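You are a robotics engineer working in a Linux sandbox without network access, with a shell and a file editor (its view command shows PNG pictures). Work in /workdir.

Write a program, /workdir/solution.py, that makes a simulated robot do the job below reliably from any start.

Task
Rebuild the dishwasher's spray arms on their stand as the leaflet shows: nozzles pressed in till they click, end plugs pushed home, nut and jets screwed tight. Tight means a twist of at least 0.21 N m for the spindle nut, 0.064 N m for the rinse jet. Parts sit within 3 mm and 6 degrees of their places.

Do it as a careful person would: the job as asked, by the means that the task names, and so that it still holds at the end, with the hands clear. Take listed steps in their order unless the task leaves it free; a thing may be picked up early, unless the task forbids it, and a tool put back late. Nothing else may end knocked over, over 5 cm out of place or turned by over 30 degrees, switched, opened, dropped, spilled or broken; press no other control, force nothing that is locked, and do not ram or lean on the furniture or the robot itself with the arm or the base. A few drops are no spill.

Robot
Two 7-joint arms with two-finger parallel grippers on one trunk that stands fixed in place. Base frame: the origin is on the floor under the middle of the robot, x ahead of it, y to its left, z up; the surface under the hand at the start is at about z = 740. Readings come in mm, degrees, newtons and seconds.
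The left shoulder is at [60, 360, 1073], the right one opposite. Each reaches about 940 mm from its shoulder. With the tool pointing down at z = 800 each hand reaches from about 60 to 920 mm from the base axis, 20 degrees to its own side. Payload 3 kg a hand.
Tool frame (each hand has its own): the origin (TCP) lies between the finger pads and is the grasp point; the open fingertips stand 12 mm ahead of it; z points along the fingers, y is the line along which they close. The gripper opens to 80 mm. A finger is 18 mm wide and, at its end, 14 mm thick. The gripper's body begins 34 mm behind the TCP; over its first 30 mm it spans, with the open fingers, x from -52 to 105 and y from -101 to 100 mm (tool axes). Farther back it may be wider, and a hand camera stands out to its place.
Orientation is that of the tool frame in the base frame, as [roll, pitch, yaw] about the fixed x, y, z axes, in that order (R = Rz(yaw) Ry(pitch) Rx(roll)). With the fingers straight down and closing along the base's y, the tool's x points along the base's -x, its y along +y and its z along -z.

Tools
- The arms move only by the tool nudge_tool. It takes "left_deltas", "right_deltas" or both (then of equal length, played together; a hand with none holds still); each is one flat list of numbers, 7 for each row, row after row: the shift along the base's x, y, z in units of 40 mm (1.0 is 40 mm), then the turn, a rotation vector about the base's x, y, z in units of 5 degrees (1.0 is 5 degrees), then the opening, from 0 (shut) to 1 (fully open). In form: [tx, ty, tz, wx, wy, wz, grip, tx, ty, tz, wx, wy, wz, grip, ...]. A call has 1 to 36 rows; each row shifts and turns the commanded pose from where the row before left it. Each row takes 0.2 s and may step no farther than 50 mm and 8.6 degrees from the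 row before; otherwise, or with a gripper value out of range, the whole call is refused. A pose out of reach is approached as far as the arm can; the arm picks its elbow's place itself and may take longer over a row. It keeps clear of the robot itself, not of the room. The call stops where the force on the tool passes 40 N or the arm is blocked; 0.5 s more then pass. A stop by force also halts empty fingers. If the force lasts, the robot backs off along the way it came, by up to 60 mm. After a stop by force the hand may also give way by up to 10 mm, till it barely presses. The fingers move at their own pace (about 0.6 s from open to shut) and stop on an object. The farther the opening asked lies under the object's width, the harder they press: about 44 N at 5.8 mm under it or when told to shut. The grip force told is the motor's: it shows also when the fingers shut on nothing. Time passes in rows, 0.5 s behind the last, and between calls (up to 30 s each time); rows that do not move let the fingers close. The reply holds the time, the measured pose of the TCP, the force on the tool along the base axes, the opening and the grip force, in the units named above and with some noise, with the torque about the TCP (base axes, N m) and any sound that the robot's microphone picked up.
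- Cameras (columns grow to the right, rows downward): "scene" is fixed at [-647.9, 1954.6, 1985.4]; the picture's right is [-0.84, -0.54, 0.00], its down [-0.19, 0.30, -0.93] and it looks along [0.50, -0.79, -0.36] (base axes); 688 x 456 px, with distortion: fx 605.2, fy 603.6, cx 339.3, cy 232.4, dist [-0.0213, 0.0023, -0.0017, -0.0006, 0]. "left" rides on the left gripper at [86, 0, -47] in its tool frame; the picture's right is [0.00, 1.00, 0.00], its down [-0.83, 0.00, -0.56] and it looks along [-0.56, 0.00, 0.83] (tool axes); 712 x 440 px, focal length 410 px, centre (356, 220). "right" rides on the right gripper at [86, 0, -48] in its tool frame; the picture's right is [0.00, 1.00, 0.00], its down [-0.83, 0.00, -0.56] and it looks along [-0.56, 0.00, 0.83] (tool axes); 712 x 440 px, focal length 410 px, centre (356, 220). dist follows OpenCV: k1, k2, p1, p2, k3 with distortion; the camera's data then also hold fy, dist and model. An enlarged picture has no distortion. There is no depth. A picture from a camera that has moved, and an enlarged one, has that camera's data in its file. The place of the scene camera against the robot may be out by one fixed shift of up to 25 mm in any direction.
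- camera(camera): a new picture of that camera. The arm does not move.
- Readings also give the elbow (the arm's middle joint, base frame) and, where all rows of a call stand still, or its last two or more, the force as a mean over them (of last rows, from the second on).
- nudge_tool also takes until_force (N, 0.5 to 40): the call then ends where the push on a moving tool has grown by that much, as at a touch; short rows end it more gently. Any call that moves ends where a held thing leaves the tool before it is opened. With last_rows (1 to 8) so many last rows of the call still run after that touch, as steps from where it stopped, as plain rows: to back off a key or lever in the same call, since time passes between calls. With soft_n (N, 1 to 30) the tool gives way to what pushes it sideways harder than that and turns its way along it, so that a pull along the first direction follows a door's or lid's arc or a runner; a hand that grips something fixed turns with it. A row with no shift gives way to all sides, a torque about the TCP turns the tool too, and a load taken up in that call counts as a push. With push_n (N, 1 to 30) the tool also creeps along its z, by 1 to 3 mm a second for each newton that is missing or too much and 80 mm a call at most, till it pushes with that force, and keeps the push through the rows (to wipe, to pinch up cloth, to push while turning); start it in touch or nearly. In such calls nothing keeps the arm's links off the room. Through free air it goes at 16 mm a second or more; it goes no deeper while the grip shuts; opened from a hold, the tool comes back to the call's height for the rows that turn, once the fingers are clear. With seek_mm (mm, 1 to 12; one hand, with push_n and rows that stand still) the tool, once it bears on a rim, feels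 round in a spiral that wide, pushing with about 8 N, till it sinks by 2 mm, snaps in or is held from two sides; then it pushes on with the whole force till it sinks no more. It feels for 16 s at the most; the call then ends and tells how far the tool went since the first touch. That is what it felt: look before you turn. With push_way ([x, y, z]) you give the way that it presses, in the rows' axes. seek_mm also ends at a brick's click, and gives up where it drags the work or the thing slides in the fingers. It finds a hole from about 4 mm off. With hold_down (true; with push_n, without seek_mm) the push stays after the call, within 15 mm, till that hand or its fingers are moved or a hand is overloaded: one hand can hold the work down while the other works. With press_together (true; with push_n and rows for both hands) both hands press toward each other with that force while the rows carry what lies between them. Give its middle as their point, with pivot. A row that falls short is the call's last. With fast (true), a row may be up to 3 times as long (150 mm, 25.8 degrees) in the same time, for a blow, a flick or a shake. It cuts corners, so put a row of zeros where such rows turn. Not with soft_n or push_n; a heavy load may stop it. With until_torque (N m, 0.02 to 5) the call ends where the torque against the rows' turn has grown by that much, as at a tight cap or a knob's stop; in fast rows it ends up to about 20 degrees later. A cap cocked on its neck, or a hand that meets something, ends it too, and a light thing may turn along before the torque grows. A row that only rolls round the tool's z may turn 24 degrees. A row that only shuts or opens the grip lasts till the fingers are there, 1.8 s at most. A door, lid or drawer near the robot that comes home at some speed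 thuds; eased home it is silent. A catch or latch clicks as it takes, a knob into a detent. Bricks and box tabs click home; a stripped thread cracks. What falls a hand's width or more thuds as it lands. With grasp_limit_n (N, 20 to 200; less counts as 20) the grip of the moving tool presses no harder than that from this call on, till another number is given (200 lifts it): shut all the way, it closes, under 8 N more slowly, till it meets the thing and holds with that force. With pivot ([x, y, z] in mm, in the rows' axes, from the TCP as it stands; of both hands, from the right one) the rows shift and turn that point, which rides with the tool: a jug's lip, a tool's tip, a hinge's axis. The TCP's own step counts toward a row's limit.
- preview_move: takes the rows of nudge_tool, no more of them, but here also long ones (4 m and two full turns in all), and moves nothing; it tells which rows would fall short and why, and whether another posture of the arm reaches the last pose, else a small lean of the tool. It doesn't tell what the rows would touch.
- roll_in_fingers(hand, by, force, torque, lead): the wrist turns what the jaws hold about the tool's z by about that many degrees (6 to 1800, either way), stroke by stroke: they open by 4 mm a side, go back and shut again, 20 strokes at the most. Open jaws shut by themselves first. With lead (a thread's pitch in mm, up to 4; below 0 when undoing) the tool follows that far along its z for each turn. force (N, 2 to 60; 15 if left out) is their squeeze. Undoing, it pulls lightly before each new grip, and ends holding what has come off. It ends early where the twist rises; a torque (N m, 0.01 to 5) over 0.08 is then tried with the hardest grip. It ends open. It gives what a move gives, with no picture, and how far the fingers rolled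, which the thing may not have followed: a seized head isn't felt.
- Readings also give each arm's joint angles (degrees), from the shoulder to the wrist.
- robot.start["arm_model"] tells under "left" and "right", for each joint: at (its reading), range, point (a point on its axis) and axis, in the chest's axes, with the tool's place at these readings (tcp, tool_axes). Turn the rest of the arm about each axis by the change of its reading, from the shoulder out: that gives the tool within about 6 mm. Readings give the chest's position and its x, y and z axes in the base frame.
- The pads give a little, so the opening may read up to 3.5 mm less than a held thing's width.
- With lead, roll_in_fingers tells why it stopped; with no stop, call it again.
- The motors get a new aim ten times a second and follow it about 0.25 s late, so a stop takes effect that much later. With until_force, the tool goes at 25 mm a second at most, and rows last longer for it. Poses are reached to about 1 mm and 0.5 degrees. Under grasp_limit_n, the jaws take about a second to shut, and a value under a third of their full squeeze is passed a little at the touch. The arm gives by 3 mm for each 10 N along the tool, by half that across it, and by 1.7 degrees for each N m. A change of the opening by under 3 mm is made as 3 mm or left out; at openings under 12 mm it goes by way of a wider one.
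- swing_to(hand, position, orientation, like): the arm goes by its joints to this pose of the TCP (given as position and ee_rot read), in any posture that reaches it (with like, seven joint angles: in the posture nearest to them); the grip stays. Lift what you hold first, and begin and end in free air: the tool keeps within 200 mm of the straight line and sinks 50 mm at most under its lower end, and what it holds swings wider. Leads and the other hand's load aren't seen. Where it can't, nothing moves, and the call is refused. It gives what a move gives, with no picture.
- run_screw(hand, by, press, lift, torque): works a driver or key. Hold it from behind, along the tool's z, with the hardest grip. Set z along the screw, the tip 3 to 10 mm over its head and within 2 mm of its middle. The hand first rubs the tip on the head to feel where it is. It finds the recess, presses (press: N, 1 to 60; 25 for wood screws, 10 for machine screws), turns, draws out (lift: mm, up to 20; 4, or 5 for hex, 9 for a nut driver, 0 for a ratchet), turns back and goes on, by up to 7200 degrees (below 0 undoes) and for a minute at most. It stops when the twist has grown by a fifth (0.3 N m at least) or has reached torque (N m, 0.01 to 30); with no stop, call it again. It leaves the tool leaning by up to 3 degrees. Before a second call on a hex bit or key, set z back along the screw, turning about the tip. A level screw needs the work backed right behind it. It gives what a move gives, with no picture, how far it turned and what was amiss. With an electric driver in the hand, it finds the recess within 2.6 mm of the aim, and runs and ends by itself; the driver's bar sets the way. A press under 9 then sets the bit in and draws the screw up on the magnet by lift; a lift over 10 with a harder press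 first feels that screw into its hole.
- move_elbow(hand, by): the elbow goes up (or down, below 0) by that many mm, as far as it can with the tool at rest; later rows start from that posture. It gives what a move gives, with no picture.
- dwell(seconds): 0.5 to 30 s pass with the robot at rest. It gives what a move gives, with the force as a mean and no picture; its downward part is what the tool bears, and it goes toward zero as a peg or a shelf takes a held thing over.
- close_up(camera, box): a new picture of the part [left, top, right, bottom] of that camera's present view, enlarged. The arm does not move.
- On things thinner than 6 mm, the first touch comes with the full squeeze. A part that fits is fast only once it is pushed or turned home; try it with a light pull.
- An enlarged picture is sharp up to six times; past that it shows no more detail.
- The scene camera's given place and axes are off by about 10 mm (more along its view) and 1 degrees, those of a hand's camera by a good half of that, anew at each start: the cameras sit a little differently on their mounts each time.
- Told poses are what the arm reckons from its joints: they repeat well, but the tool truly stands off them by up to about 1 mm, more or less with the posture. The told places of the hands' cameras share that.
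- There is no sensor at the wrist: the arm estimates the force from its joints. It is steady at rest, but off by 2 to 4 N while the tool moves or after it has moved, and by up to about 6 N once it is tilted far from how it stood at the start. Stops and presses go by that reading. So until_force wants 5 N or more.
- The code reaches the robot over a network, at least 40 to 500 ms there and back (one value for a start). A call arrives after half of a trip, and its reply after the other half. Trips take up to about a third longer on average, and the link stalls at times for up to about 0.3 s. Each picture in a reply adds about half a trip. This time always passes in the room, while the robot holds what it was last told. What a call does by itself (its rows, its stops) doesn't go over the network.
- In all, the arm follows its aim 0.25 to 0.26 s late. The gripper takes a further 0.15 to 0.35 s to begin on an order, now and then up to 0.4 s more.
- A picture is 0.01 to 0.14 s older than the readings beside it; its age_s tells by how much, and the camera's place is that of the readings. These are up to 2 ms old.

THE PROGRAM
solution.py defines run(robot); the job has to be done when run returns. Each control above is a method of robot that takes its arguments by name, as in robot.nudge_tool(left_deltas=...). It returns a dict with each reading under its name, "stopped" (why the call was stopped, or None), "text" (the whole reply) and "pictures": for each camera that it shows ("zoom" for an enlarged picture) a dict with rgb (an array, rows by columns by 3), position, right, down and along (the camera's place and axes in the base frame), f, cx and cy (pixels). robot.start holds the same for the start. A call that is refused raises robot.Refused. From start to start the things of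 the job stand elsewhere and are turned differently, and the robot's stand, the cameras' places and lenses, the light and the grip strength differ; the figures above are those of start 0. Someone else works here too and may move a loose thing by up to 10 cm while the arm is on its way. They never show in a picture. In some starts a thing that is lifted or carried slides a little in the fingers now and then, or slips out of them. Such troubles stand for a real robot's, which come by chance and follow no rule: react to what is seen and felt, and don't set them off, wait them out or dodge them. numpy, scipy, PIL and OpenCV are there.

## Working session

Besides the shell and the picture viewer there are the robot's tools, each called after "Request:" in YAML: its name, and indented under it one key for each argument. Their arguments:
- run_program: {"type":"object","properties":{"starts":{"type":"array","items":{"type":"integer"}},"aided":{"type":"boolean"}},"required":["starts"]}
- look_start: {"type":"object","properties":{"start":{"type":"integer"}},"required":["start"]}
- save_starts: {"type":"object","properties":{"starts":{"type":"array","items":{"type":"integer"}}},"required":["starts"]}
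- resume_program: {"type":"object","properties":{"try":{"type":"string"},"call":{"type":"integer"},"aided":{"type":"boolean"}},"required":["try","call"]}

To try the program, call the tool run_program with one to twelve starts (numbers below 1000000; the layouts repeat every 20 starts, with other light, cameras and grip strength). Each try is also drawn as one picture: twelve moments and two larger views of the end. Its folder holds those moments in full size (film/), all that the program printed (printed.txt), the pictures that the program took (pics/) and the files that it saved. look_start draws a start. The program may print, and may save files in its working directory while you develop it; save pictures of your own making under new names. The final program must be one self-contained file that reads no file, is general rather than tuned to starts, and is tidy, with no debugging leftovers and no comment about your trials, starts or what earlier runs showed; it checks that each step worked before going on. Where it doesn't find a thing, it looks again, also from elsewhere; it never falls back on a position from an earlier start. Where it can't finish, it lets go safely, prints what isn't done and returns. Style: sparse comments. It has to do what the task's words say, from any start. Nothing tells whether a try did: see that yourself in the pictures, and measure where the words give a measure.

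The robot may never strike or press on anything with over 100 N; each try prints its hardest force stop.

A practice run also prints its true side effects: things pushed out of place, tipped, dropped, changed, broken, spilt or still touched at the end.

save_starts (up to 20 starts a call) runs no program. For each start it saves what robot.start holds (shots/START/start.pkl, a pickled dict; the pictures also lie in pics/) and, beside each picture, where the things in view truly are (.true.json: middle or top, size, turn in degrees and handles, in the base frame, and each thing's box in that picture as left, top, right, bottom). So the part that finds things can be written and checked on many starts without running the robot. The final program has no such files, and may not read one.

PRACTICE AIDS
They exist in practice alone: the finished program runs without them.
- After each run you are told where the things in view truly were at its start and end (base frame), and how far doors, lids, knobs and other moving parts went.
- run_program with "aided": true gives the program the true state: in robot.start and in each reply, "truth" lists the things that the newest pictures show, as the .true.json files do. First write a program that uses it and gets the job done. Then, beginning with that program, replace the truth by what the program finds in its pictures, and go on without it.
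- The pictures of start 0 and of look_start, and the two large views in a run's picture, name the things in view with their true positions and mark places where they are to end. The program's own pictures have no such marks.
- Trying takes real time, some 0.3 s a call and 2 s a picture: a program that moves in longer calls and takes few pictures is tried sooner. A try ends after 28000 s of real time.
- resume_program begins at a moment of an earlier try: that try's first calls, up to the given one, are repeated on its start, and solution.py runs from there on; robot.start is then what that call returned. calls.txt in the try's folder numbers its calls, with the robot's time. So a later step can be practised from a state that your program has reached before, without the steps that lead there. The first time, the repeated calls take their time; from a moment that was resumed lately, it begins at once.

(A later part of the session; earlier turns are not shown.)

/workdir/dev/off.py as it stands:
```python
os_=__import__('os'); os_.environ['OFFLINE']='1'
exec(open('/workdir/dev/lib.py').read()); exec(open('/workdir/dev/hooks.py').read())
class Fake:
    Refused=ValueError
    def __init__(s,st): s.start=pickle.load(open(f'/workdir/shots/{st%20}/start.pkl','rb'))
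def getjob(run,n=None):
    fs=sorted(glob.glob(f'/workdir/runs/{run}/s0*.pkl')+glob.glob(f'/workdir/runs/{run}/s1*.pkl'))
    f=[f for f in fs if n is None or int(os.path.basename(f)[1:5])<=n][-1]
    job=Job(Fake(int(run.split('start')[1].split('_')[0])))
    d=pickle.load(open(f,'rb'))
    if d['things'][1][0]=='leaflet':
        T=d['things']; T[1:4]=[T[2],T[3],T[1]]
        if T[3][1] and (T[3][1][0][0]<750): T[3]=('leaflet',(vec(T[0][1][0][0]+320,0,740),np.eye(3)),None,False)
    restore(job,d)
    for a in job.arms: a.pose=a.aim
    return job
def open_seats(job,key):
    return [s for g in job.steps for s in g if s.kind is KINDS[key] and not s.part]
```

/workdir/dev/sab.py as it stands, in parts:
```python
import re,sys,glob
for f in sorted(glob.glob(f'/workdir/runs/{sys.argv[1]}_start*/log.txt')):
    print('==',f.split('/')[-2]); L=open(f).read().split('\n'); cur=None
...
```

Request:
resume_program:
  try: "047_start111"
  call: 314
  aided: true

```text
start 111: the program ran to its end; ended at 633 s after 26 calls; force stops 0; side effects: arm wash is still touched; arm nozzle5 is still touched; picture: runs/050_start111/film.png
truly, at the start (base frame, mm): spray arm stand middle [577.0, -27.0, 793.0], turned 29.0 degrees; bearing bush middle [392.0, -244.0, 769.0], turned -92.0 degrees; steel wash arm middle [577.0, 423.0, 774.0], turned -7.0 degrees; square coupling middle [395.0, -312.0, 775.0], turned -92.0 degrees; steel rinse arm middle [503.0, -381.0, 768.0], turned -92.0 degrees; thrust ring middle [457.0, -247.0, 764.0], turned -92.0 degrees; arm end plug middle [623.0, 302.0, 775.0], turned -100.0 degrees; arm end plug middle [691.0, 294.0, 775.0], turned -100.0 degrees; spindle nut middle [545.0, -310.0, 768.0], turned -92.0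 degrees; blue wash nozzle middle [460.0, 366.0, 763.0], turned -97.0 degrees; blue wash nozzle middle [543.0, 173.0, 748.0], turned -166.0 degrees; blue wash nozzle middle [391.0, 351.0, 748.0], turned -166.0 degrees; blue wash nozzle middle [562.0, 294.0, 763.0], turned -97.0 degrees; red wash nozzle middle [452.0, 307.0, 763.0], turned -97.0 degrees; red wash nozzle middle [395.0, 252.0, 748.0], turned -89.0 degrees; rinse jet middle [627.0, -252.0, 765.0], turned -92.0 degrees
truly, at the end (base frame, mm): spray arm stand middle [577.0, -27.0, 793.0], turned 29.0 degrees; steel wash arm middle [577.0, -27.0, 788.0], turned 29.0 degrees; square coupling middle [395.0, -312.0, 775.0], turned -92.0 degrees; steel rinse arm middle [503.0, -381.0, 768.0], turned -92.0 degrees; thrust ring middle [457.0, -247.0, 764.0], turned -92.0 degrees; arm end plug middle [623.0, 302.0, 775.0], turned 134.0 degrees; arm end plug middle [691.0, 294.0, 775.0], turned 134.0 degrees; spindle nut middle [545.0, -310.0, 768.0], turned -92.0 degrees; blue wash nozzle middle [505.0, -67.0, 795.0], turned 77.0 degrees; red wash nozzle middle [452.0, 307.0, 763.0], turned -97.0 degrees; red wash nozzle middle [476.0, -83.0, 797.0], turned -24.0 degrees; rinse jet middle [627.0, -252.0, 765.0], turned -92.0 degrees; rinse jet middle [625.0, -312.0, 765.0], turned -92.0 degrees; grey draining board middle [505.0, -303.0, 750.0], turned -92.0 degrees; spray arm leaflet middle [853.0, -43.0, 873.0], turned -94.0 degrees; grey nozzle board middle [568.0, 348.0, 750.0], turned -97.0 degrees
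0 [482.3, -83.1, 813.0] [-179.8, 45.0, -1.0] [-1.0, -1.4, 0.8] 15.4 None [] [('steel was', [577.0, -27.0, 788.0], 29.0, 0), ('red wash ', [475.0, -83.0, 804.0], -24.0, 0)]
1 [482.3, -83.3, 812.0] [-179.8, 45.1, -1.0] [-1.6, -1.1, 1.3] 15.4 None [] [('steel was', [577.0, -27.0, 788.0], 29.0, 0), ('red wash ', [475.0, -83.0, 803.0], -24.0, 0)]
2 [482.3, -83.3, 810.7] [-179.8, 45.1, -1.0] [-1.8, -0.7, 3.4] 15.4 None [] [('steel was', [577.0, -27.0, 788.0], 29.0, 0), ('red wash ', [475.0, -83.0, 801.0], -24.0, 0)]
3 [482.4, -83.3, 810.4] [-179.8, 45.1, -1.0] [-2.2, -0.2, 5.0] 15.4 None [] [('steel was', [577.0, -27.0, 788.0], 29.0, 0), ('red wash ', [475.0, -83.0, 801.0], -24.0, 0)]
4 [482.6, -83.3, 810.0] [-179.8, 45.2, -1.0] [-2.7, 0.3, 7.3] 15.4 None [] [('steel was', [577.0, -27.0, 788.0], 29.0, 0), ('red wash ', [475.0, -83.0, 801.0], -24.0, 0)]
5 [482.6, -83.5, 809.0] [-179.8, 45.2, -1.0] [-2.7, 0.5, 8.7] 15.4 None [] [('steel was', [577.0, -27.0, 788.0], 29.0, 0), ('red wash ', [476.0, -83.0, 800.0], -24.0, 0)]
6 [482.5, -83.5, 808.3] [-179.9, 45.2, -1.0] [-2.1, 0.7, 11.6] 15.4 None [] [('steel was', [577.0, -27.0, 788.0], 29.0, 0), ('red wash ', [476.0, -83.0, 799.0], -24.0, 0)]
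7 [482.5, -83.6, 808.0] [-179.9, 45.2, -1.0] [-2.3, 1.0, 12.7] 15.4 None [] [('steel was', [577.0, -27.0, 788.0], 29.0, 0), ('red wash ', [476.0, -83.0, 799.0], -24.0, 0)]
8 [482.6, -83.6, 806.5] [180.0, 45.1, -1.1] [-1.8, -1.3, 12.5] 15.4 None [] [('steel was', [577.0, -27.0, 788.0], 29.0, 0), ('red wash ', [476.0, -83.0, 797.0], -24.0, 0)]
9 [482.7, -83.6, 806.4] [-179.9, 45.2, -1.0] [-3.8, 2.8, 18.6] 15.4 None [] [('steel was', [577.0, -27.0, 788.0], 29.0, 0), ('red wash ', [476.0, -83.0, 797.0], -24.0, 0)]
10 [482.7, -83.6, 806.4] [-179.9, 45.2, -1.1] [-3.7, 0.9, 20.5] 15.4 None [] [('steel was', [577.0, -27.0, 788.0], 29.0, 0), ('red wash ', [476.0, -83.0, 797.0], -24.0, 0)]
11 [482.6, -83.6, 806.4] [-179.9, 45.1, -1.1] [-2.9, 1.8, 24.9] 15.4 None [] [('steel was', [577.0, -27.0, 788.0], 29.0, 0), ('red wash ', [476.0, -83.0, 797.0], -24.0, 0)]
12 [482.6, -83.6, 806.4] [-179.9, 45.1, -1.1] [-3.6, 2.6, 27.6] 15.4 None [] [('steel was', [577.0, -27.0, 788.0], 29.0, 0), ('red wash ', [476.0, -83.0, 797.0], -24.0, 0)]
```

```bash
cd /workdir && ls runs/050_start111/pics | tail -8; python3 - <<'E'
import cv2,glob,json,numpy as np
fs=sorted(glob.glob('/workdir/runs/050_start111/pics/*left.png'))
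print([(f[-12:],json.load(open(f[:-3]+'json'))['position']) for f in fs[-8:]])
a=cv2.imread(fs[-1])[::-1,::-1]; b=cv2.imread('/workdir/runs/047_start111/pics/359_zoom.png')[::-1,::-1]
cv2.imwrite('/tmp/m.png',np.hstack([a,b]))
E
```

```text
378_left.json
378_left.png
380_left.json
380_left.png
382_left.json
382_left.png
384_left.json
384_left.png
[('370_left.png', [576.2, -85.0, 782.5]), ('372_left.png', [576.5, -85.0, 781.9]), ('374_left.png', [576.5, -85.1, 781.6]), ('376_left.png', [576.3, -85.0, 780.0]), ('378_left.png', [576.3, -85.0, 779.8]), ('380_left.png', [576.3, -85.1, 779.8]), ('382_left.png', [576.3, -85.1, 779.9]), ('384_left.png', [576.3, -85.1, 779.9])]
```

View /tmp/m.png

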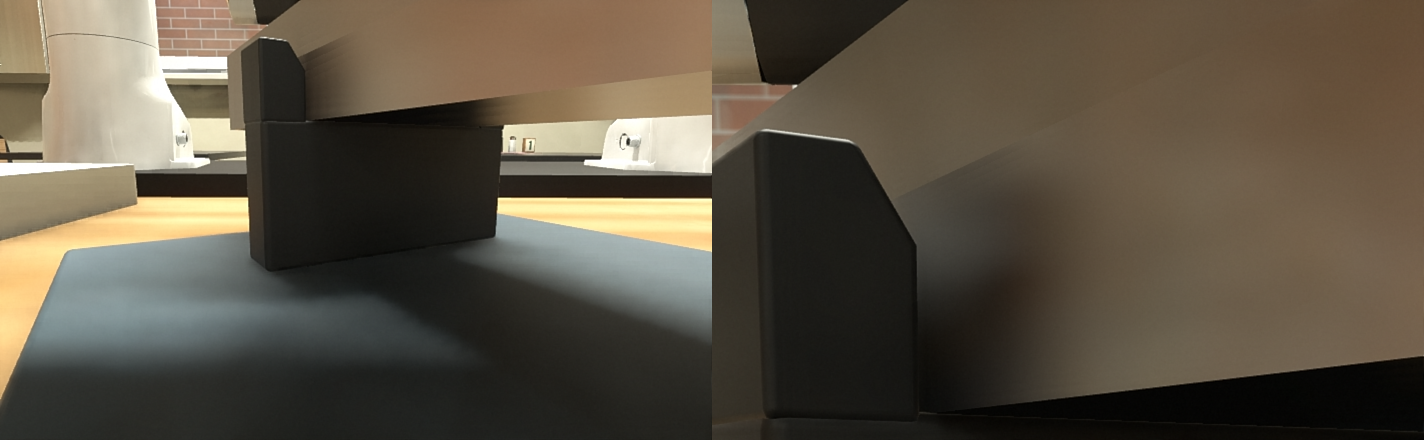

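```bash
cd /workdir && grep -h " entered " runs/0[2-4]*/log.txt | wc -l; grep " entered " runs/0[2-4]*/log.txt | awk '{print $NF}' | sort -n | head -14 | tr '\n' ' '; echo; grep -B4 -A3 "missed its hole" runs/0[2-4]*/log.txt | cut -c1-190 | sed 's/runs\///; s/\/log.txt//' | head -60; grep -l "missed its hole" runs/0*/printed.txt
```

```text
29
0.0 0.0 0.46 0.48 0.5 0.51 0.52 0.63 0.67 0.69 0.71 0.73 0.74 0.74 
035_start25-[311 657s]   . nudge_tool {'left_deltas': 12, 'until_force': 24} [730.4, 19.3, 807.8] [179.5, 45.1, 68.4] F[-3.1, 2.4, 17.6] T[-0.45, 0.13, 0.3] w15.7 g35.2 q[-8, 70
035_start25-[311 657s] advance -9 24 False 1.7 [-3.1  2.4 17.6] False
035_start25-[312 657s] entered 312 [ 0.5 -0.5  4.5  0.   0.   0. ] 0.0
035_start25-[313 659s]   . nudge_tool {'left_deltas': 4} [730.3, 18.6, 822.7] [179.9, 45.0, 68.7] F[-0.6, 1.5, -4.7] T[-0.36, 0.08, 0.16] w15.7 g35.2 q[-9, 69, 43, 69, 6, 57, -1
035_start25:[313 659s] TROUBLE the red nozzle missed its hole
035_start25-[314 660s]   . nudge_tool {'left_deltas': 2} [730.2, 18.6, 822.7] [179.9, 45.0, 68.6] F[-0.8, 1.7, -5.1] T[-0.34, 0.07, 0.19] w15.7 g35.2 q[-9, 69, 43, 69, 6, 57, -1
035_start25-[315 665s]   . nudge_tool {'left_deltas': 20} [730.2, 18.8, 981.2] [179.7, 44.9, 68.1] F[-1.5, 3.0, -2.7] T[-0.25, -0.03, 0.28] w15.7 g35.2 q[-12, 55, 47, 71, 9, 66,
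035_start25-[316 673s]   . nudge_tool {'left_deltas': 36} [564.8, 20.8, 784.6] [-179.9, -45.1, -149.7] F[-1.4, 1.1, -2.4] T[-0.05, -0.02, 0.0] w15.7 g35.1 q[11, 51, 16, 89, 24, 
--
035_start34-[287 472s]   . nudge_tool {'left_deltas': 11, 'until_force': 24} [618.6, 145.7, 811.3] [-179.8, 45.2, 41.9] F[-1.9, -0.1, 2.7] T[0.2, -0.22, 0.16] w15.8 g31.0 q[-19,
035_start34-[287 472s] advance -9 24 True 3.6 [-1.9 -0.1  2.7] False
035_start34-[288 472s] entered 288 [ 0.09  0.42  7.01 -0.16 -0.22 -0.  ] 0.67
035_start34-[289 474s]   . nudge_tool {'left_deltas': 2} [618.5, 145.1, 825.8] [-179.8, 45.2, 41.9] F[-1.7, 1.4, 1.2] T[0.31, -0.09, -0.13] w15.8 g31.4 q[-20, 52, 38, 93, 7, 71,
035_start34:[289 474s] TROUBLE the red nozzle missed its hole
035_start34-[290 474s]   . nudge_tool {'left_deltas': 2} [618.6, 145.0, 825.8] [-179.8, 45.2, 41.8] F[-1.8, 1.4, 1.2] T[0.31, -0.09, -0.13] w15.8 g30.8 q[-20, 52, 38, 93, 7, 71,
035_start34-[291 479s]   . nudge_tool {'left_deltas': 20} [618.5, 145.8, 980.0] [-179.8, 45.2, 41.9] F[1.2, -0.6, 1.8] T[0.14, -0.1, -0.17] w15.8 g30.9 q[-25, 39, 44, 92, 12, 83
035_start34-[292 485s]   . nudge_tool {'left_deltas': 27} [565.6, 244.5, 804.7] [-179.5, -45.0, 142.9] F[-1.4, 2.7, 1.0] T[-0.25, 0.01, 0.22] w15.8 g30.9 q[9, 44, 11, 95, -19, 8
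--
041_start65-[151 299s]   . nudge_tool {'left_deltas': 12, 'until_force': 24} [716.1, -14.8, 807.7] [-180.0, 45.3, 83.0] F[-0.7, 0.9, 3.7] T[-0.04, -0.14, -0.24] w15.8 g29.0 q[-7
041_start65-[151 299s] advance -9 24 True 0.5 [-0.7  0.9  3.7] False
041_start65-[152 299s] entered 152 [-1.  -1.   0.5  0.   0.   0. ] 0.0
041_start65-[153 301s]   . nudge_tool {'left_deltas': 2} [716.3, -14.1, 821.2] [179.9, 45.3, 83.1] F[1.1, 0.3, -0.5] T[-0.19, -0.08, -0.34] w15.8 g29.3 q[-8, 63, 41, 83, 15, 37,
041_start65:[153 301s] TROUBLE the blue nozzle missed its hole
041_start65-[154 302s]   . nudge_tool {'left_deltas': 2} [716.2, -14.2, 821.6] [179.9, 45.3, 83.1] F[1.3, 0.3, -0.2] T[-0.2, -0.07, -0.36] w15.8 g28.8 q[-8, 63, 42, 83, 15, 37, 
041_start65-[155 306s]   . nudge_tool {'left_deltas': 20} [715.8, -14.5, 979.4] [-180.0, 45.3, 83.1] F[1.8, 0.8, -0.6] T[-0.11, 0.14, -0.21] w15.8 g28.7 q[-12, 48, 46, 86, 17, 4
041_start65-[156 312s]   . nudge_tool {'left_deltas': 24} [517.4, -32.7, 785.4] [180.0, -45.1, 60.6] F[0.8, -0.3, 0.0] T[0.09, 0.14, 0.15] w15.8 g28.8 q[38, 47, 16, 97, -57, 73,
runs/042_start83/printed.txt
runs/047_start111/printed.txt
```

```bash
cd /workdir && sed -n 60,224p src/g_crew.py
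```

```text
        return min(self.arms, key=lambda arm: norm(arm.pivots[0] - point) + 0.2 * norm(arm.pose.p - point))

    def gaze(self, arm, point, yaw, pitch, distance):
        """Takes a picture with the point in its middle, from the nearest stance that the arm can take."""
        changes = sorted(itertools.product(range(-120, 121, 30), range(0, -61, -10)), key=lambda c: abs(c[0]) / 10 - c[1])
        stances = [stance(arm.bearing(point) + yaw + more_yaw, pitch + more_pitch) for more_yaw, more_pitch in changes]
        poses = [Pose(point - R @ (MOUNT.p + distance * MOUNT.R[:, 2]), R) for R in stances]
        terrain = self.site.terrain()
        for pose, room in zip(poses, arm.solve(poses)[1]):
            if room > 8 and terrain.headroom(pose(arm.outline()), 15) > 12:
                self.travel(arm, pose)
                return arm.look()
        raise Trouble('found no place to look from')

    def scan(self, arm, places=SURVEY):
        views = []
        arm.opening = 80.0
        for x, y, pitch in places:
            self.travel(arm, Pose((x, arm.sign * y, 1060), stance(0, pitch)))
            views.append(arm.look())
        if arm.cast is None:
            arm.cast = np.median([v.cast for v in views], 0)
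        for view in views:
            view.cast = arm.cast
        return views

    def spot_stand(self, view):
        """The stand's pose as a camera sees it whose mount isn't known yet."""
        for guess in [self.stand.pose] * bool(self.stand.pose) + [None]:
            guess = guess or (guesses([view], self.stand.kind, Pose(), TABLE, BENCH, 1) or [Pose()])[0]
            pose = home_in([view], STAND, guess, (24, 24, 24), 4, 3)
            pose, merit = fit([view], STAND, pose, (3, 3, 3, 1, 1, 1), 1.5)
            if merit > 0.5:
                return pose

    def calibrate(self, arm, views):
        best = np.inf
        for _ in range(4):
            seen = next(filter(None, map(self.spot_stand, views[::-1])), None)
            if not seen:
                views = self.scan(arm)
                continue
            self.stand.place(Pose((*seen.p[:2], TABLE), rz(seen.yaw)))
            middle, views, poses = seen.p * (1, 1, 0) + EZ * (TABLE + 25), [], []
            for yaw, pitch, distance in ((0, -15, 270), (-65, 0, 250), (65, 0, 250), (0, 15, 290)):
                views.append(self.gaze(arm, middle, yaw, pitch, distance))
                poses.append(self.spot_stand(views[-1]))
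            if all(poses):
                mount, pose, scatter = find_mount(views, poses)
                log('mount', arm.side, MOUNT.gap(mount), ps(pose), scatter)
                if scatter < best:
                    best, arm.mount = scatter, mount
                    self.stand.place(pose)
                if scatter < 2:
                    break
        if best > 3.5:
            raise Trouble('could not see the stand well enough to trust the cameras')

    def survey(self):
        views = []
        for arm in self.arms:
            arm.move(Pose((*arm.aim.p[:2], 1060), arm.aim.R))
        for arm in self.arms:
            own = self.scan(arm)
            self.calibrate(arm, own)
            for view in own:
                view.camera = view.tool @ arm.mount
            views += own
        self.park(self.arms[1])
        self.refresh(views)
        if any(thing.lost for thing in self.site.things if not thing.kind.grips):
            self.refresh([view for arm in self.arms for view in self.scan(arm, SURVEY + FRINGES)])

    def sight(self, thing, views, spread=4.0):
        """Checks a resting thing against pictures and notes its pose. Gives whether it is there (None: not in view)."""
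        poses = [thing.pose] if thing.host else thing.kind.rockings(thing.pose)
        found = [self.site.settle(views, thing, guess, spread) for guess in poses]
        # A slight tilt hardly shows from the end.
        end_on = abs(unit(views[0].camera.p - thing.middle) @ thing.pose.R[:, 1]) < 0.4
        pose, merit = max(found, key=lambda f: (f[1] or 0) + 0.15 * (end_on and f is found[0]))
        if len(found) > 1: log('   rock', end_on, [(round(f[0].R[2, 2], 2), f[1] and round(f[1], 2)) for f in found])
        log('sight', views[0].n, thing.name, thing.pose.gap(pose), merit and round(merit, 2))
        DRAW.append((views[0].n, thing.name, pose.p, pose.R))
        if merit is None:
            return None
        if merit > SURE:
            thing.place(pose)
        return bool(merit > SURE)

    def sight_mounted(self, thing, view):
        """Checks the stand, and the spray arms from there up to a fitted part. Gives whether the last in view is there."""
        below = self.sight_mounted(thing.host, view) if thing.host else None
        own = self.sight(thing, [view], 5) if thing.shape.radius > 50 else None
        return below if own is None else own

    def sight_near(self, view, point, but=None):
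        for thing in self.site.things:
            if thing.present and thing is not but and not thing.host:
                if np.linalg.norm(thing.pose(thing.shape.cloud) - point, axis=1).min() < 70:
                    self.sight(thing, [view])

    def refresh(self, views, wanted=None, region=BENCH, least=SURE):
        """Brings what is known in line with new pictures. A wanted thing is looked for in any way that it can lie."""
        doubted = []
        for thing in self.site.things:
            if thing.present and not thing.host and thing.shape is not LEAFLET:
                core = thing.pose(thing.kind.core)
                plain = [v for v in views if v.shows(core, self.site.bodies(but=thing)).mean() > 0.6]
                if plain and not self.sight(thing, plain):
                    doubted.append(thing)
        for thing in doubted:
            thing.lost = True
        for kind in map(KINDS.get, STOCK):
            sought = bool(wanted) and kind is wanted.kind
            self.site.find(views, kind, not wanted, region, least if sought or not wanted else 0.6)
        for thing in doubted:
            thing.lost = False

    def size_up(self, thing, views, region):
        """Looks closely at the likeliest places of a part that may lie askew, across an edge or against something."""
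        kind, tried = thing.kind, []
        for guess in [g for view in views for g in guesses([view], kind, kind.rests[0], TABLE + 15, region, 1, self.site.screens())]:
            point, close = guess(kind.shape.middle), []
            if thing.lost and all(norm(point - other) > 25 for other in tried):
                tried.append(point)
                arm = self.nearest_arm(point)
                arm.opening = 80.0
                for yaw in (0, 60, -60):
                    self.gaze(arm, point, yaw, 15, 200 + kind.shape.radius)
                    close.append(arm.look(around(point, kind.shape.radius + 12)))
                pose, merit = self.site.tumble(close, thing, guess)
                log('askew', thing.name, point, ps(pose), pose(kind.shape.middle), round(merit, 2)); truth(thing.name.split()[-1])
                DRAW.extend((view.n, thing.name, pose.p, pose.R) for view in close)
                if merit > SURE + 0.08:
                    thing.place(pose)
                    thing.askew = True

    def search(self, thing, views=()):
        """Looks for a lost thing: round its last place from several sides, then all over the bench."""
        views, near, region, thing.askew = list(views), [], BENCH, False
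        # A part that keeps giving trouble may not lie in any of the usual ways.
        odd = thing.snags > 2 and thing.snags % 2
        if thing.pose:
            last, reach = thing.middle, 130 + thing.shape.radius
            last[2] = min(last[2], FLOORS[0])
            region = np.maximum(last[:2] - reach, BENCH[0]), np.minimum(last[:2] + reach, BENCH[1])
            arm = next((arm for arm in self.arms if arm.load), None) or self.nearest_arm(last)
            arm.opening = 0.0 if arm.load else 80.0
            for yaw in (0, 60, -60):
                near.append(self.gaze(arm, last, yaw, 15, 350))
                if odd and len(near) == 1:
                    self.size_up(thing, near, region)
                if thing.lost and (len(views + near) > 1 or thing.shape.radius > 50):
                    self.refresh(views + near, thing, region, SURE + 0.12)
                if not thing.lost:
                    return
        if not any(arm.load for arm in self.arms):
            for places, least in ((SURVEY, SURE + 0.1), (FRINGES, SURE + 0.1), (SURVEY, SURE)):
                if least == SURE and thing.kind.grips:
                    self.size_up(thing, near, region)
                if thing.lost:
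                    self.refresh([view for arm in self.arms for view in self.scan(arm, places)], thing, least=least)
                if not thing.lost:
                    return
        raise Trouble(f'could not find the {thing.name}')
```

```bash
cd /workdir && cp -r src /tmp/src_bak12 && cat dev/m8.py && cat dev/m1.py && grep -n "'wash'" src/b_parts.py && grep -n -A12 "^def tint" src/c_fit.py && grep -n -A10 "def shows" src/c_fit.py && cat dev/off.py | head -40; grep " entered " runs/0[2-4]*/log.txt | sed 's/runs\///; s/\/log.txt//' | cut -c1-110
```

```text
import random
RND = random.Random()
class Got(Exception): pass
def spoil(job, thing, seats, how):
    """picks a part and lets it fall across an edge"""
    plan = job.approach(thing, seats); job.grip(thing, plan); arm = plan.arm
    arm.fly(straight(arm.aim, arm.aim.shifted(EZ * 12), 4), settle=0)
    held = arm.load[1]; part = arm.pose @ held; long = thing.shape.radius > 50
    terrain = job.site.terrain(but=thing); boards = job.site.all(KINDS['board'])
    for _ in range(3000):
        base = job.stand if how == 'plate' else RND.choice(boards)
        hx, hy, top = (130, 55, 750) if base is job.stand else (155, 110, 760)
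        out = RND.uniform(1.5, 4) if not long else RND.uniform(3, 9)
        k = RND.choice((-1, 1)); yaw = RND.uniform(0, 360)
        at = vec(RND.uniform(-hx + 20, hx - 20), k * (hy + out), 0) if RND.random() < .7 or long else vec(k * (hx + out), RND.uniform(-hy + 10, hy - 10), 0)
        if long: yaw = base.pose.yaw + RND.choice((0, 180)) + (RND.uniform(-3, 3) if how == 'plate' else RND.uniform(-70, 70))
        if long and how == 'board': at[1] += k * RND.uniform(0, 30)
        if how == 'flip': at = vec(RND.uniform(-20, 20), RND.uniform(-50, 50), 0); yaw = base.pose.yaw + RND.choice((0, 180))
        R = rz(yaw - part.yaw) @ part.R
        if how == 'flip': R = R @ rx(RND.choice((-1, 1)) * 70)
        goal = Pose(base.pose(at) - R @ thing.shape.middle, R)
        goal.p[2] += top + (5 if how != 'flip' else 110) - goal(thing.shape.cloud)[:, 2].min()
        tool = goal @ held.inv()
        if goal.p[0] < 400 or arm.solve([tool, job.hover(tool, 40)])[1].min() < 8: continue
        if terrain.headroom(tool(arm.outline()), 6) < 2 or terrain.headroom(tool(finger_points(arm.width + 16)), 3) < 2: continue
        break
    else:
        log('NO SPOT'); job.recover(arm); return
    job.travel(arm, job.hover(tool, 40) if how != 'flip' else Pose(tool.p + 60 * EZ, rz(yaw - part.yaw) @ arm.pose.R)); arm.move(tool)
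    log('SABOTAGE', thing.name, how, goal.p)
    arm.set_jaws(arm.width + 14); arm.back_off(EZ * 40)
    thing.held, arm.load = False, None; thing.place(goal); thing.lose(); thing.snags = 0
    if how == 'flip': arm.move(Pose(tool.p + 60 * EZ, rz(yaw - part.yaw) @ stance(yaw_and_pitch((part @ held.inv()).R)[0])))
    job.rise(arm); arm.look(); truth(thing.name.split()[-1] if not long else thing.name)
_insert = Job.insert
def insert(self, thing, plan):
    if thing.shape in (BUSH, WASH_ARM): return _insert(self, thing, plan)
    arm = plan.arm; clear = self.site.terrain(but=thing); laid = thing.kind.resting(plan.goal.R)
    ok = [t for t in self.planner.berths(thing.kind, laid, self.planner.spots(clear, thing, 4), clear)
          if arm.solve([t @ laid @ plan.grasp])[1][0] > 8 and clear.headroom((t @ laid @ plan.grasp)(HAND), 8) > 3]
    self.travel(arm, Pose((arm.pose.p[0], arm.pose.p[1], 900), arm.pose.R)); self.check_load(arm)
    self.lay(arm, ok[0] @ laid @ arm.load[1].inv(), ok[0] @ laid) if ok else self.recover(arm)
    self.rise(arm); thing.lose()
    raise Got()
Job.insert = insert
def run(robot):
    job = begin(robot)
    RND.seed(str(robot.start['left_position']) + str(robot.start['pictures']['left']['position']))
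    steps = {s[0].kind: s for s in job.steps}
    try:
        job.survey(); dump(job, 'survey')
        extra = RND.sample(['plug', 'plug', 'coupling', 'nut', 'ring', 'jet', 'red'], 2)
        first = RND.choice(['bush', 'wash', 'wash'])
        for key in ['bush', 'wash', 'rinse'] + extra:
            seats = steps[KINDS[key]]
            thing = next((t for t in job.site.all(KINDS[key]) if t.present and t.pose.R[2, 2] > .99), None)
            if not thing: continue
            try:
                if key not in ('bush', 'wash') or key == first:
                    spoil(job, thing, seats, RND.choice(['flip', 'flip', 'plate', 'board']) if key == 'rinse' else RND.choice(['plate', 'plate', 'board']))
                job.do_step(seats); log('RESULT', key, 'seated')
            except Got:
                log('RESULT', key, 'got')
                try: job.search(thing)
                except Trouble: pass
            except (Trouble, robot.Refused) as t:
                log('RESULT', key, 'FAILED', t); truth(thing.name.split()[-1])
                if key in ('bush', 'wash'): break
                for arm in job.arms: job.recover(arm)
    except Exception:
        log(traceback.format_exc())
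    dump(job, 'end')
    job.withdraw()
def run(robot):
    job = begin(robot)
    try:
        if not RESUME: job.survey(); dump(job, 'survey')
        for seats in job.steps: job.do_step(seats)
        job.check_plugs(); job.return_stand()
    except Exception:
        log(traceback.format_exc())
    dump(job, 'end')
    job.withdraw()
    log('UNDONE', [seat.kind.name for seats in job.steps for seat in seats if not seat.done])
029_start11:[191 0s] entered 191 [ 0.97 -0.95  3.07 -0.04 -0.12  0.  ] 0.88
030_start22:[129 0s] entered 129 [ 1.23 -0.12  5.97  0.28 -0.    0.  ] 0.51
031_start30:[398 0s] entered 398 [ 0.53  0.84  6.06 -0.42 -0.33  0.  ] 0.52
032_start48:[246 530s] entered 246 [ 0.01  0.07  2.   -0.12  0.02  0.  ] 0.63
032_start49:[291 538s] entered 291 [ 0.12  0.56  2.84 -0.22  0.22 -0.  ] 0.76
032_start51:[324 690s] entered 324 [-1.04 -0.51  2.86  0.12 -0.3   0.  ] 0.74
032_start52:[366 681s] entered 366 [ 0.6  -0.39  2.96 -0.27  0.07  0.  ] 0.76
035_start25:[312 657s] entered 312 [ 0.5 -0.5  4.5  0.   0.   0. ] 0.0
035_start28:[285 535s] entered 285 [ 0.52 -0.88  1.17  0.2  -0.5  -0.  ] 0.84
035_start31:[335 652s] entered 335 [-0.56 -0.19  2.35 -0.16 -0.33 -0.  ] 0.71
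035_start34:[288 472s] entered 288 [ 0.09  0.42  7.01 -0.16 -0.22 -0.  ] 0.67
035_start37:[298 601s] entered 298 [-0.21  1.12  2.45  0.14 -0.26 -0.  ] 0.76
038_start33:[322 674s] entered 322 [-1.2   1.11  2.   -0.01 -0.02  0.  ] 0.82
038_start33:[446 897s] entered 446 [ 0.91  1.21  0.49 -1.53  1.59 -0.  ] 0.79
038_start33:[571 1124s] entered 571 [ 0.66 -0.04  4.56  0.22  0.42  0.  ] 0.75
038_start34:[326 558s] entered 326 [-0.09  0.11  1.63  0.33 -0.5  -0.  ] 0.69
038_start42:[342 589s] entered 342 [ 0.44 -0.63  3.01  0.33  0.16  0.  ] 0.5
039_start58:[289 521s] entered 289 [-0.98  1.04  1.62 -0.09  0.19 -0.  ] 0.48
041_start65:[152 299s] entered 152 [-1.  -1.   0.5  0.   0.   0. ] 0.0
041_start65:[349 644s] entered 349 [ 0.35 -0.01  0.3  -0.18 -0.01 -0.  ] 0.89
041_start65:[415 763s] entered 415 [ 0.55 -0.45  1.88 -0.27  0.14 -0.  ] 0.76
041_start69:[294 559s] entered 294 [ 0.38  0.57  2.45 -0.65  0.09  0.  ] 0.73
041_start70:[171 333s] entered 171 [-1.25  1.15  1.16 -0.63  0.04 -0.  ] 0.88
041_start72:[318 634s] entered 318 [ 0.01  1.26  5.32 -0.11  0.28 -0.  ] 0.75
045_start93:[421 855s] entered 421 [-0.49  0.66  4.08 -0.07 -0.37  0.  ] 0.46
045_start93:[499 993s] entered 499 [ 1.35  0.32  0.9  -0.25  1.32 -0.  ] 0.87
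045_start97:[386 793s] entered 386 [ 0.5  -0.75  5.45 -0.11 -0.29  0.  ] 0.8
045_start97:[425 860s] entered 425 [-1.   -0.53  2.41 -0.01  0.01 -0.  ] 0.76
045_start99:[481 912s] entered 481 [-0.01  0.13  2.4   0.08  0.09 -0.  ] 0.74
```

```bash
cd /workdir && grep -n "wash=\|WASH_ARM" src/b_parts.py | cut -c1-260; grep -n -A9 "def tint" src/*.py | cut -c1-200; sed -n 1,58p src/g_crew.py; sed -n 1,46p dev/hooks.py
```

```text
98:WASH_ARM, RINSE_ARM, COUPLING = wash_shape(), rinse_shape(), coupling_shape()
172:    wash=Kind('wash arm', WASH_ARM, 'steel', 2, [UPRIGHT, rx(90)],
src/c_fit.py:208:def tint(views, kind, pose, blockers=()):
src/c_fit.py-209-    """How well the placed thing shows its colour, from 0 to 1."""
src/c_fit.py-210-    points, values = pose(kind.core), []
src/c_fit.py-211-    for view in views:
src/c_fit.py-212-        values += list(view.read(view.likeness(kind.colour), view.project(points[view.shows(points, blockers)])))
src/c_fit.py-213-    return float(np.sum(values) / max(len(values), 8))
src/c_fit.py-214-
src/c_fit.py-215-
src/c_fit.py-216-def standing_out(tone, radius):
src/c_fit.py-217-    """How far each pixel differs from the ground round it, from 0 to 1."""
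# ---------------------------------------------------------------- moving about and looking

SURVEY = ((470, 380, 31), (660, 350, 18), (600, 100, -20), (620, 100, 8), (480, 110, 29))
FRINGES = ((400, 130, 40), (400, 420, 40), (560, 560, 30), (720, 480, 0), (720, 200, -10))


def around(point, size):
    return point + grid((size,) * 3, size)


def aloft(tool, points):
    """The tool pose, raised till its points would clear the stand wherever that has been moved to."""
    return tool.shifted(EZ * max(0, TABLE + SPINDLE_TOP + 15 - tool(points)[:, 2].min()))


class Crew:
    """The two arms and what they know of the bench."""

    def __init__(self, robot):
        self.robot, self.site = robot, Site()
        self.arms = [Arm(robot, 'right'), Arm(robot, 'left')]
        self.planner = Planner(self.arms, self.site)
        self.stand = self.site.things[0]

    def route(self, arm, start, goal, load=None, margin=15):
        """Up, across and down, clear of everything known."""
        terrain, points = self.site.terrain(but=load and load[0]), arm.outline(load)
        way = [start] + arm.glide(start, goal)
        top = float(max(p.p[2] + margin - terrain.headroom(p(points), margin) for p in way))
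        if norm((goal.p - start.p)[:2]) > 150:
            top = max(top, *(aloft(p, points).p[2] for p in way if p.p[2] < 1000), 0)
        over, above = (Pose((*p.p[:2], max(top, p.p[2])), p.R) for p in (start, goal))
        up, down = straight(start, over, 35) + [over], [above] + straight(above, goal, 30)
        way = (up if top > start.p[2] else []) + arm.glide(over, above) + (down if top > goal.p[2] else [])
        way = [arm.drawn_in(pose) for pose in way]
        return [pose for a, b in zip([start] + way, way) for pose in straight(a, b, 49, 8.5)]

    def raise_to(self, arm, height):
        if arm.aim.p[2] < height:
            arm.fly(self.route(arm, arm.aim, Pose((*arm.aim.p[:2], height), arm.aim.R)), settle=0)

    def park(self, arm):
        if not arm.parked:
            self.raise_to(arm, 940)
            arm.fly(self.route(arm, arm.aim, arm.home), settle=0)
            if arm.joints[1] < -35:
                arm.lift_elbow()

    def call_out(self, arm):
        """Gives one arm the room over the bench."""
        self.park(self.arms[arm is self.arms[0]])
        if arm.parked:
            arm.unwind()

    def travel(self, arm, goal, margin=15):
        self.call_out(arm)
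        arm.fly(self.route(arm, arm.aim, goal, arm.load, margin))

# ---- dev hooks
import pickle, time, os, traceback
np.set_printoptions(suppress=True, linewidth=220, precision=2)
LOG = open('log.txt', 'w') if not os.environ.get('OFFLINE') else None
STATE = dict(n=0, t=0, views=0, truth=None)
def log(*a):
    print(f"[{STATE['n']} {STATE['t']:.0f}s]", *a, file=LOG, flush=True)
def ps(P):
    return f"{np.round(P.p,1)} z{np.round(P.R[:,2],3)} yaw {P.yaw:.1f}"
class Spy:
    def __init__(s, r): s.r = r; s.start = r.start; s.Refused = r.Refused
    def __getattr__(s, name):
        def call(**k):
            STATE['n'] += 1
            r = getattr(s.r, name)(**k)
            STATE['t'] = r.get('time', STATE['t']); STATE['truth'] = r.get('truth', STATE['truth'])
            if name not in ('camera', 'close_up'):
                hs = [h for h in ('left', 'right') if h + '_deltas' in k or k.get('hand') == h]
                extra = [l for l in r['text'].split('\n') if not l.startswith(('left_', 'right_', 'chest', 'time', 'left joints', 'right joints'))]
                log('  .', name, {a: (len(b) // 7 if a.endswith('deltas') else b) for a, b in k.items()},
                    *[f"{r[h+'_position']} {r[h+'_ee_rot']} F{r[h+'_wrist_force']} T{r[h+'_wrist_torque']} w{r[h+'_width']} g{r[h+'_grasp_force']} q{[round(x) for x in r[h+'_joint angles']]}" for h in hs if h + '_position' in r], *extra)
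            return r
        return call
_look = Arm.look
def look(self, points=None):
    v = _look(self, points)
    v.n = STATE['n']; v.side = self.side; v.width = self.width
    if LOG: pickle.dump(dict(side=self.side, jpg=cv2.imencode('.jpg', v.rgb, [cv2.IMWRITE_JPEG_QUALITY, 97])[1], f=v.f, cx=v.centre[0] + .5, cy=v.centre[1] + .5, tool=(v.tool.p, v.tool.R), mount=(self.mount.p, self.mount.R), width=self.width, truth=STATE['truth']), open(f'v{v.n:04d}.pkl', 'wb'))
    return v
Arm.look = look
DRAW = []
def dump(job, name):
    ix = {id(t): k for k, t in enumerate(job.site.things)}
    P = lambda p: p and (p.p, p.R)
    pickle.dump(dict(n=STATE['n'], start={k: v for k, v in job.robot.start.items() if k not in ('pictures', 'truth')}, things=[(t.name, P(t.local), ix.get(id(t.host)), t.lost) for t in job.site.things],
                     seats=[[(ix.get(id(s.part)), s.done) for s in g] for g in job.steps], arms=[(P(a.mount), a.cast, P(a.aim), a.opening) for a in job.arms]), open(f's{STATE["n"]:04d}_{name}.pkl', 'wb'))
    pickle.dump(DRAW, open('draw.pkl', 'wb'))
def restore(job, d):
    for t, (_, p, h, lost) in zip(job.site.things, d['things']): t.host, t.local, t.lost = None if h is None else job.site.things[h], p and Pose(*p), lost
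    STATE['n'] = d['n']
    for k, g in enumerate(job.steps):
        for j, s in enumerate(g):
            if 'seats' in d: p, s.done = d['seats'][k][j]; s.part = None if p is None else job.site.things[p]
            elif s.host.pose:
                s.part = next((t for t in job.site.all(s.kind) if t.host and norm(t.pose.p - s.pose.p) < 5), None); s.done = bool(s.part)
    for a, (m, c, aim, o) in zip(job.arms, d['arms']): a.mount, a.cast, a.aim, a.opening = Pose(*m), c, Pose(*aim), o
```

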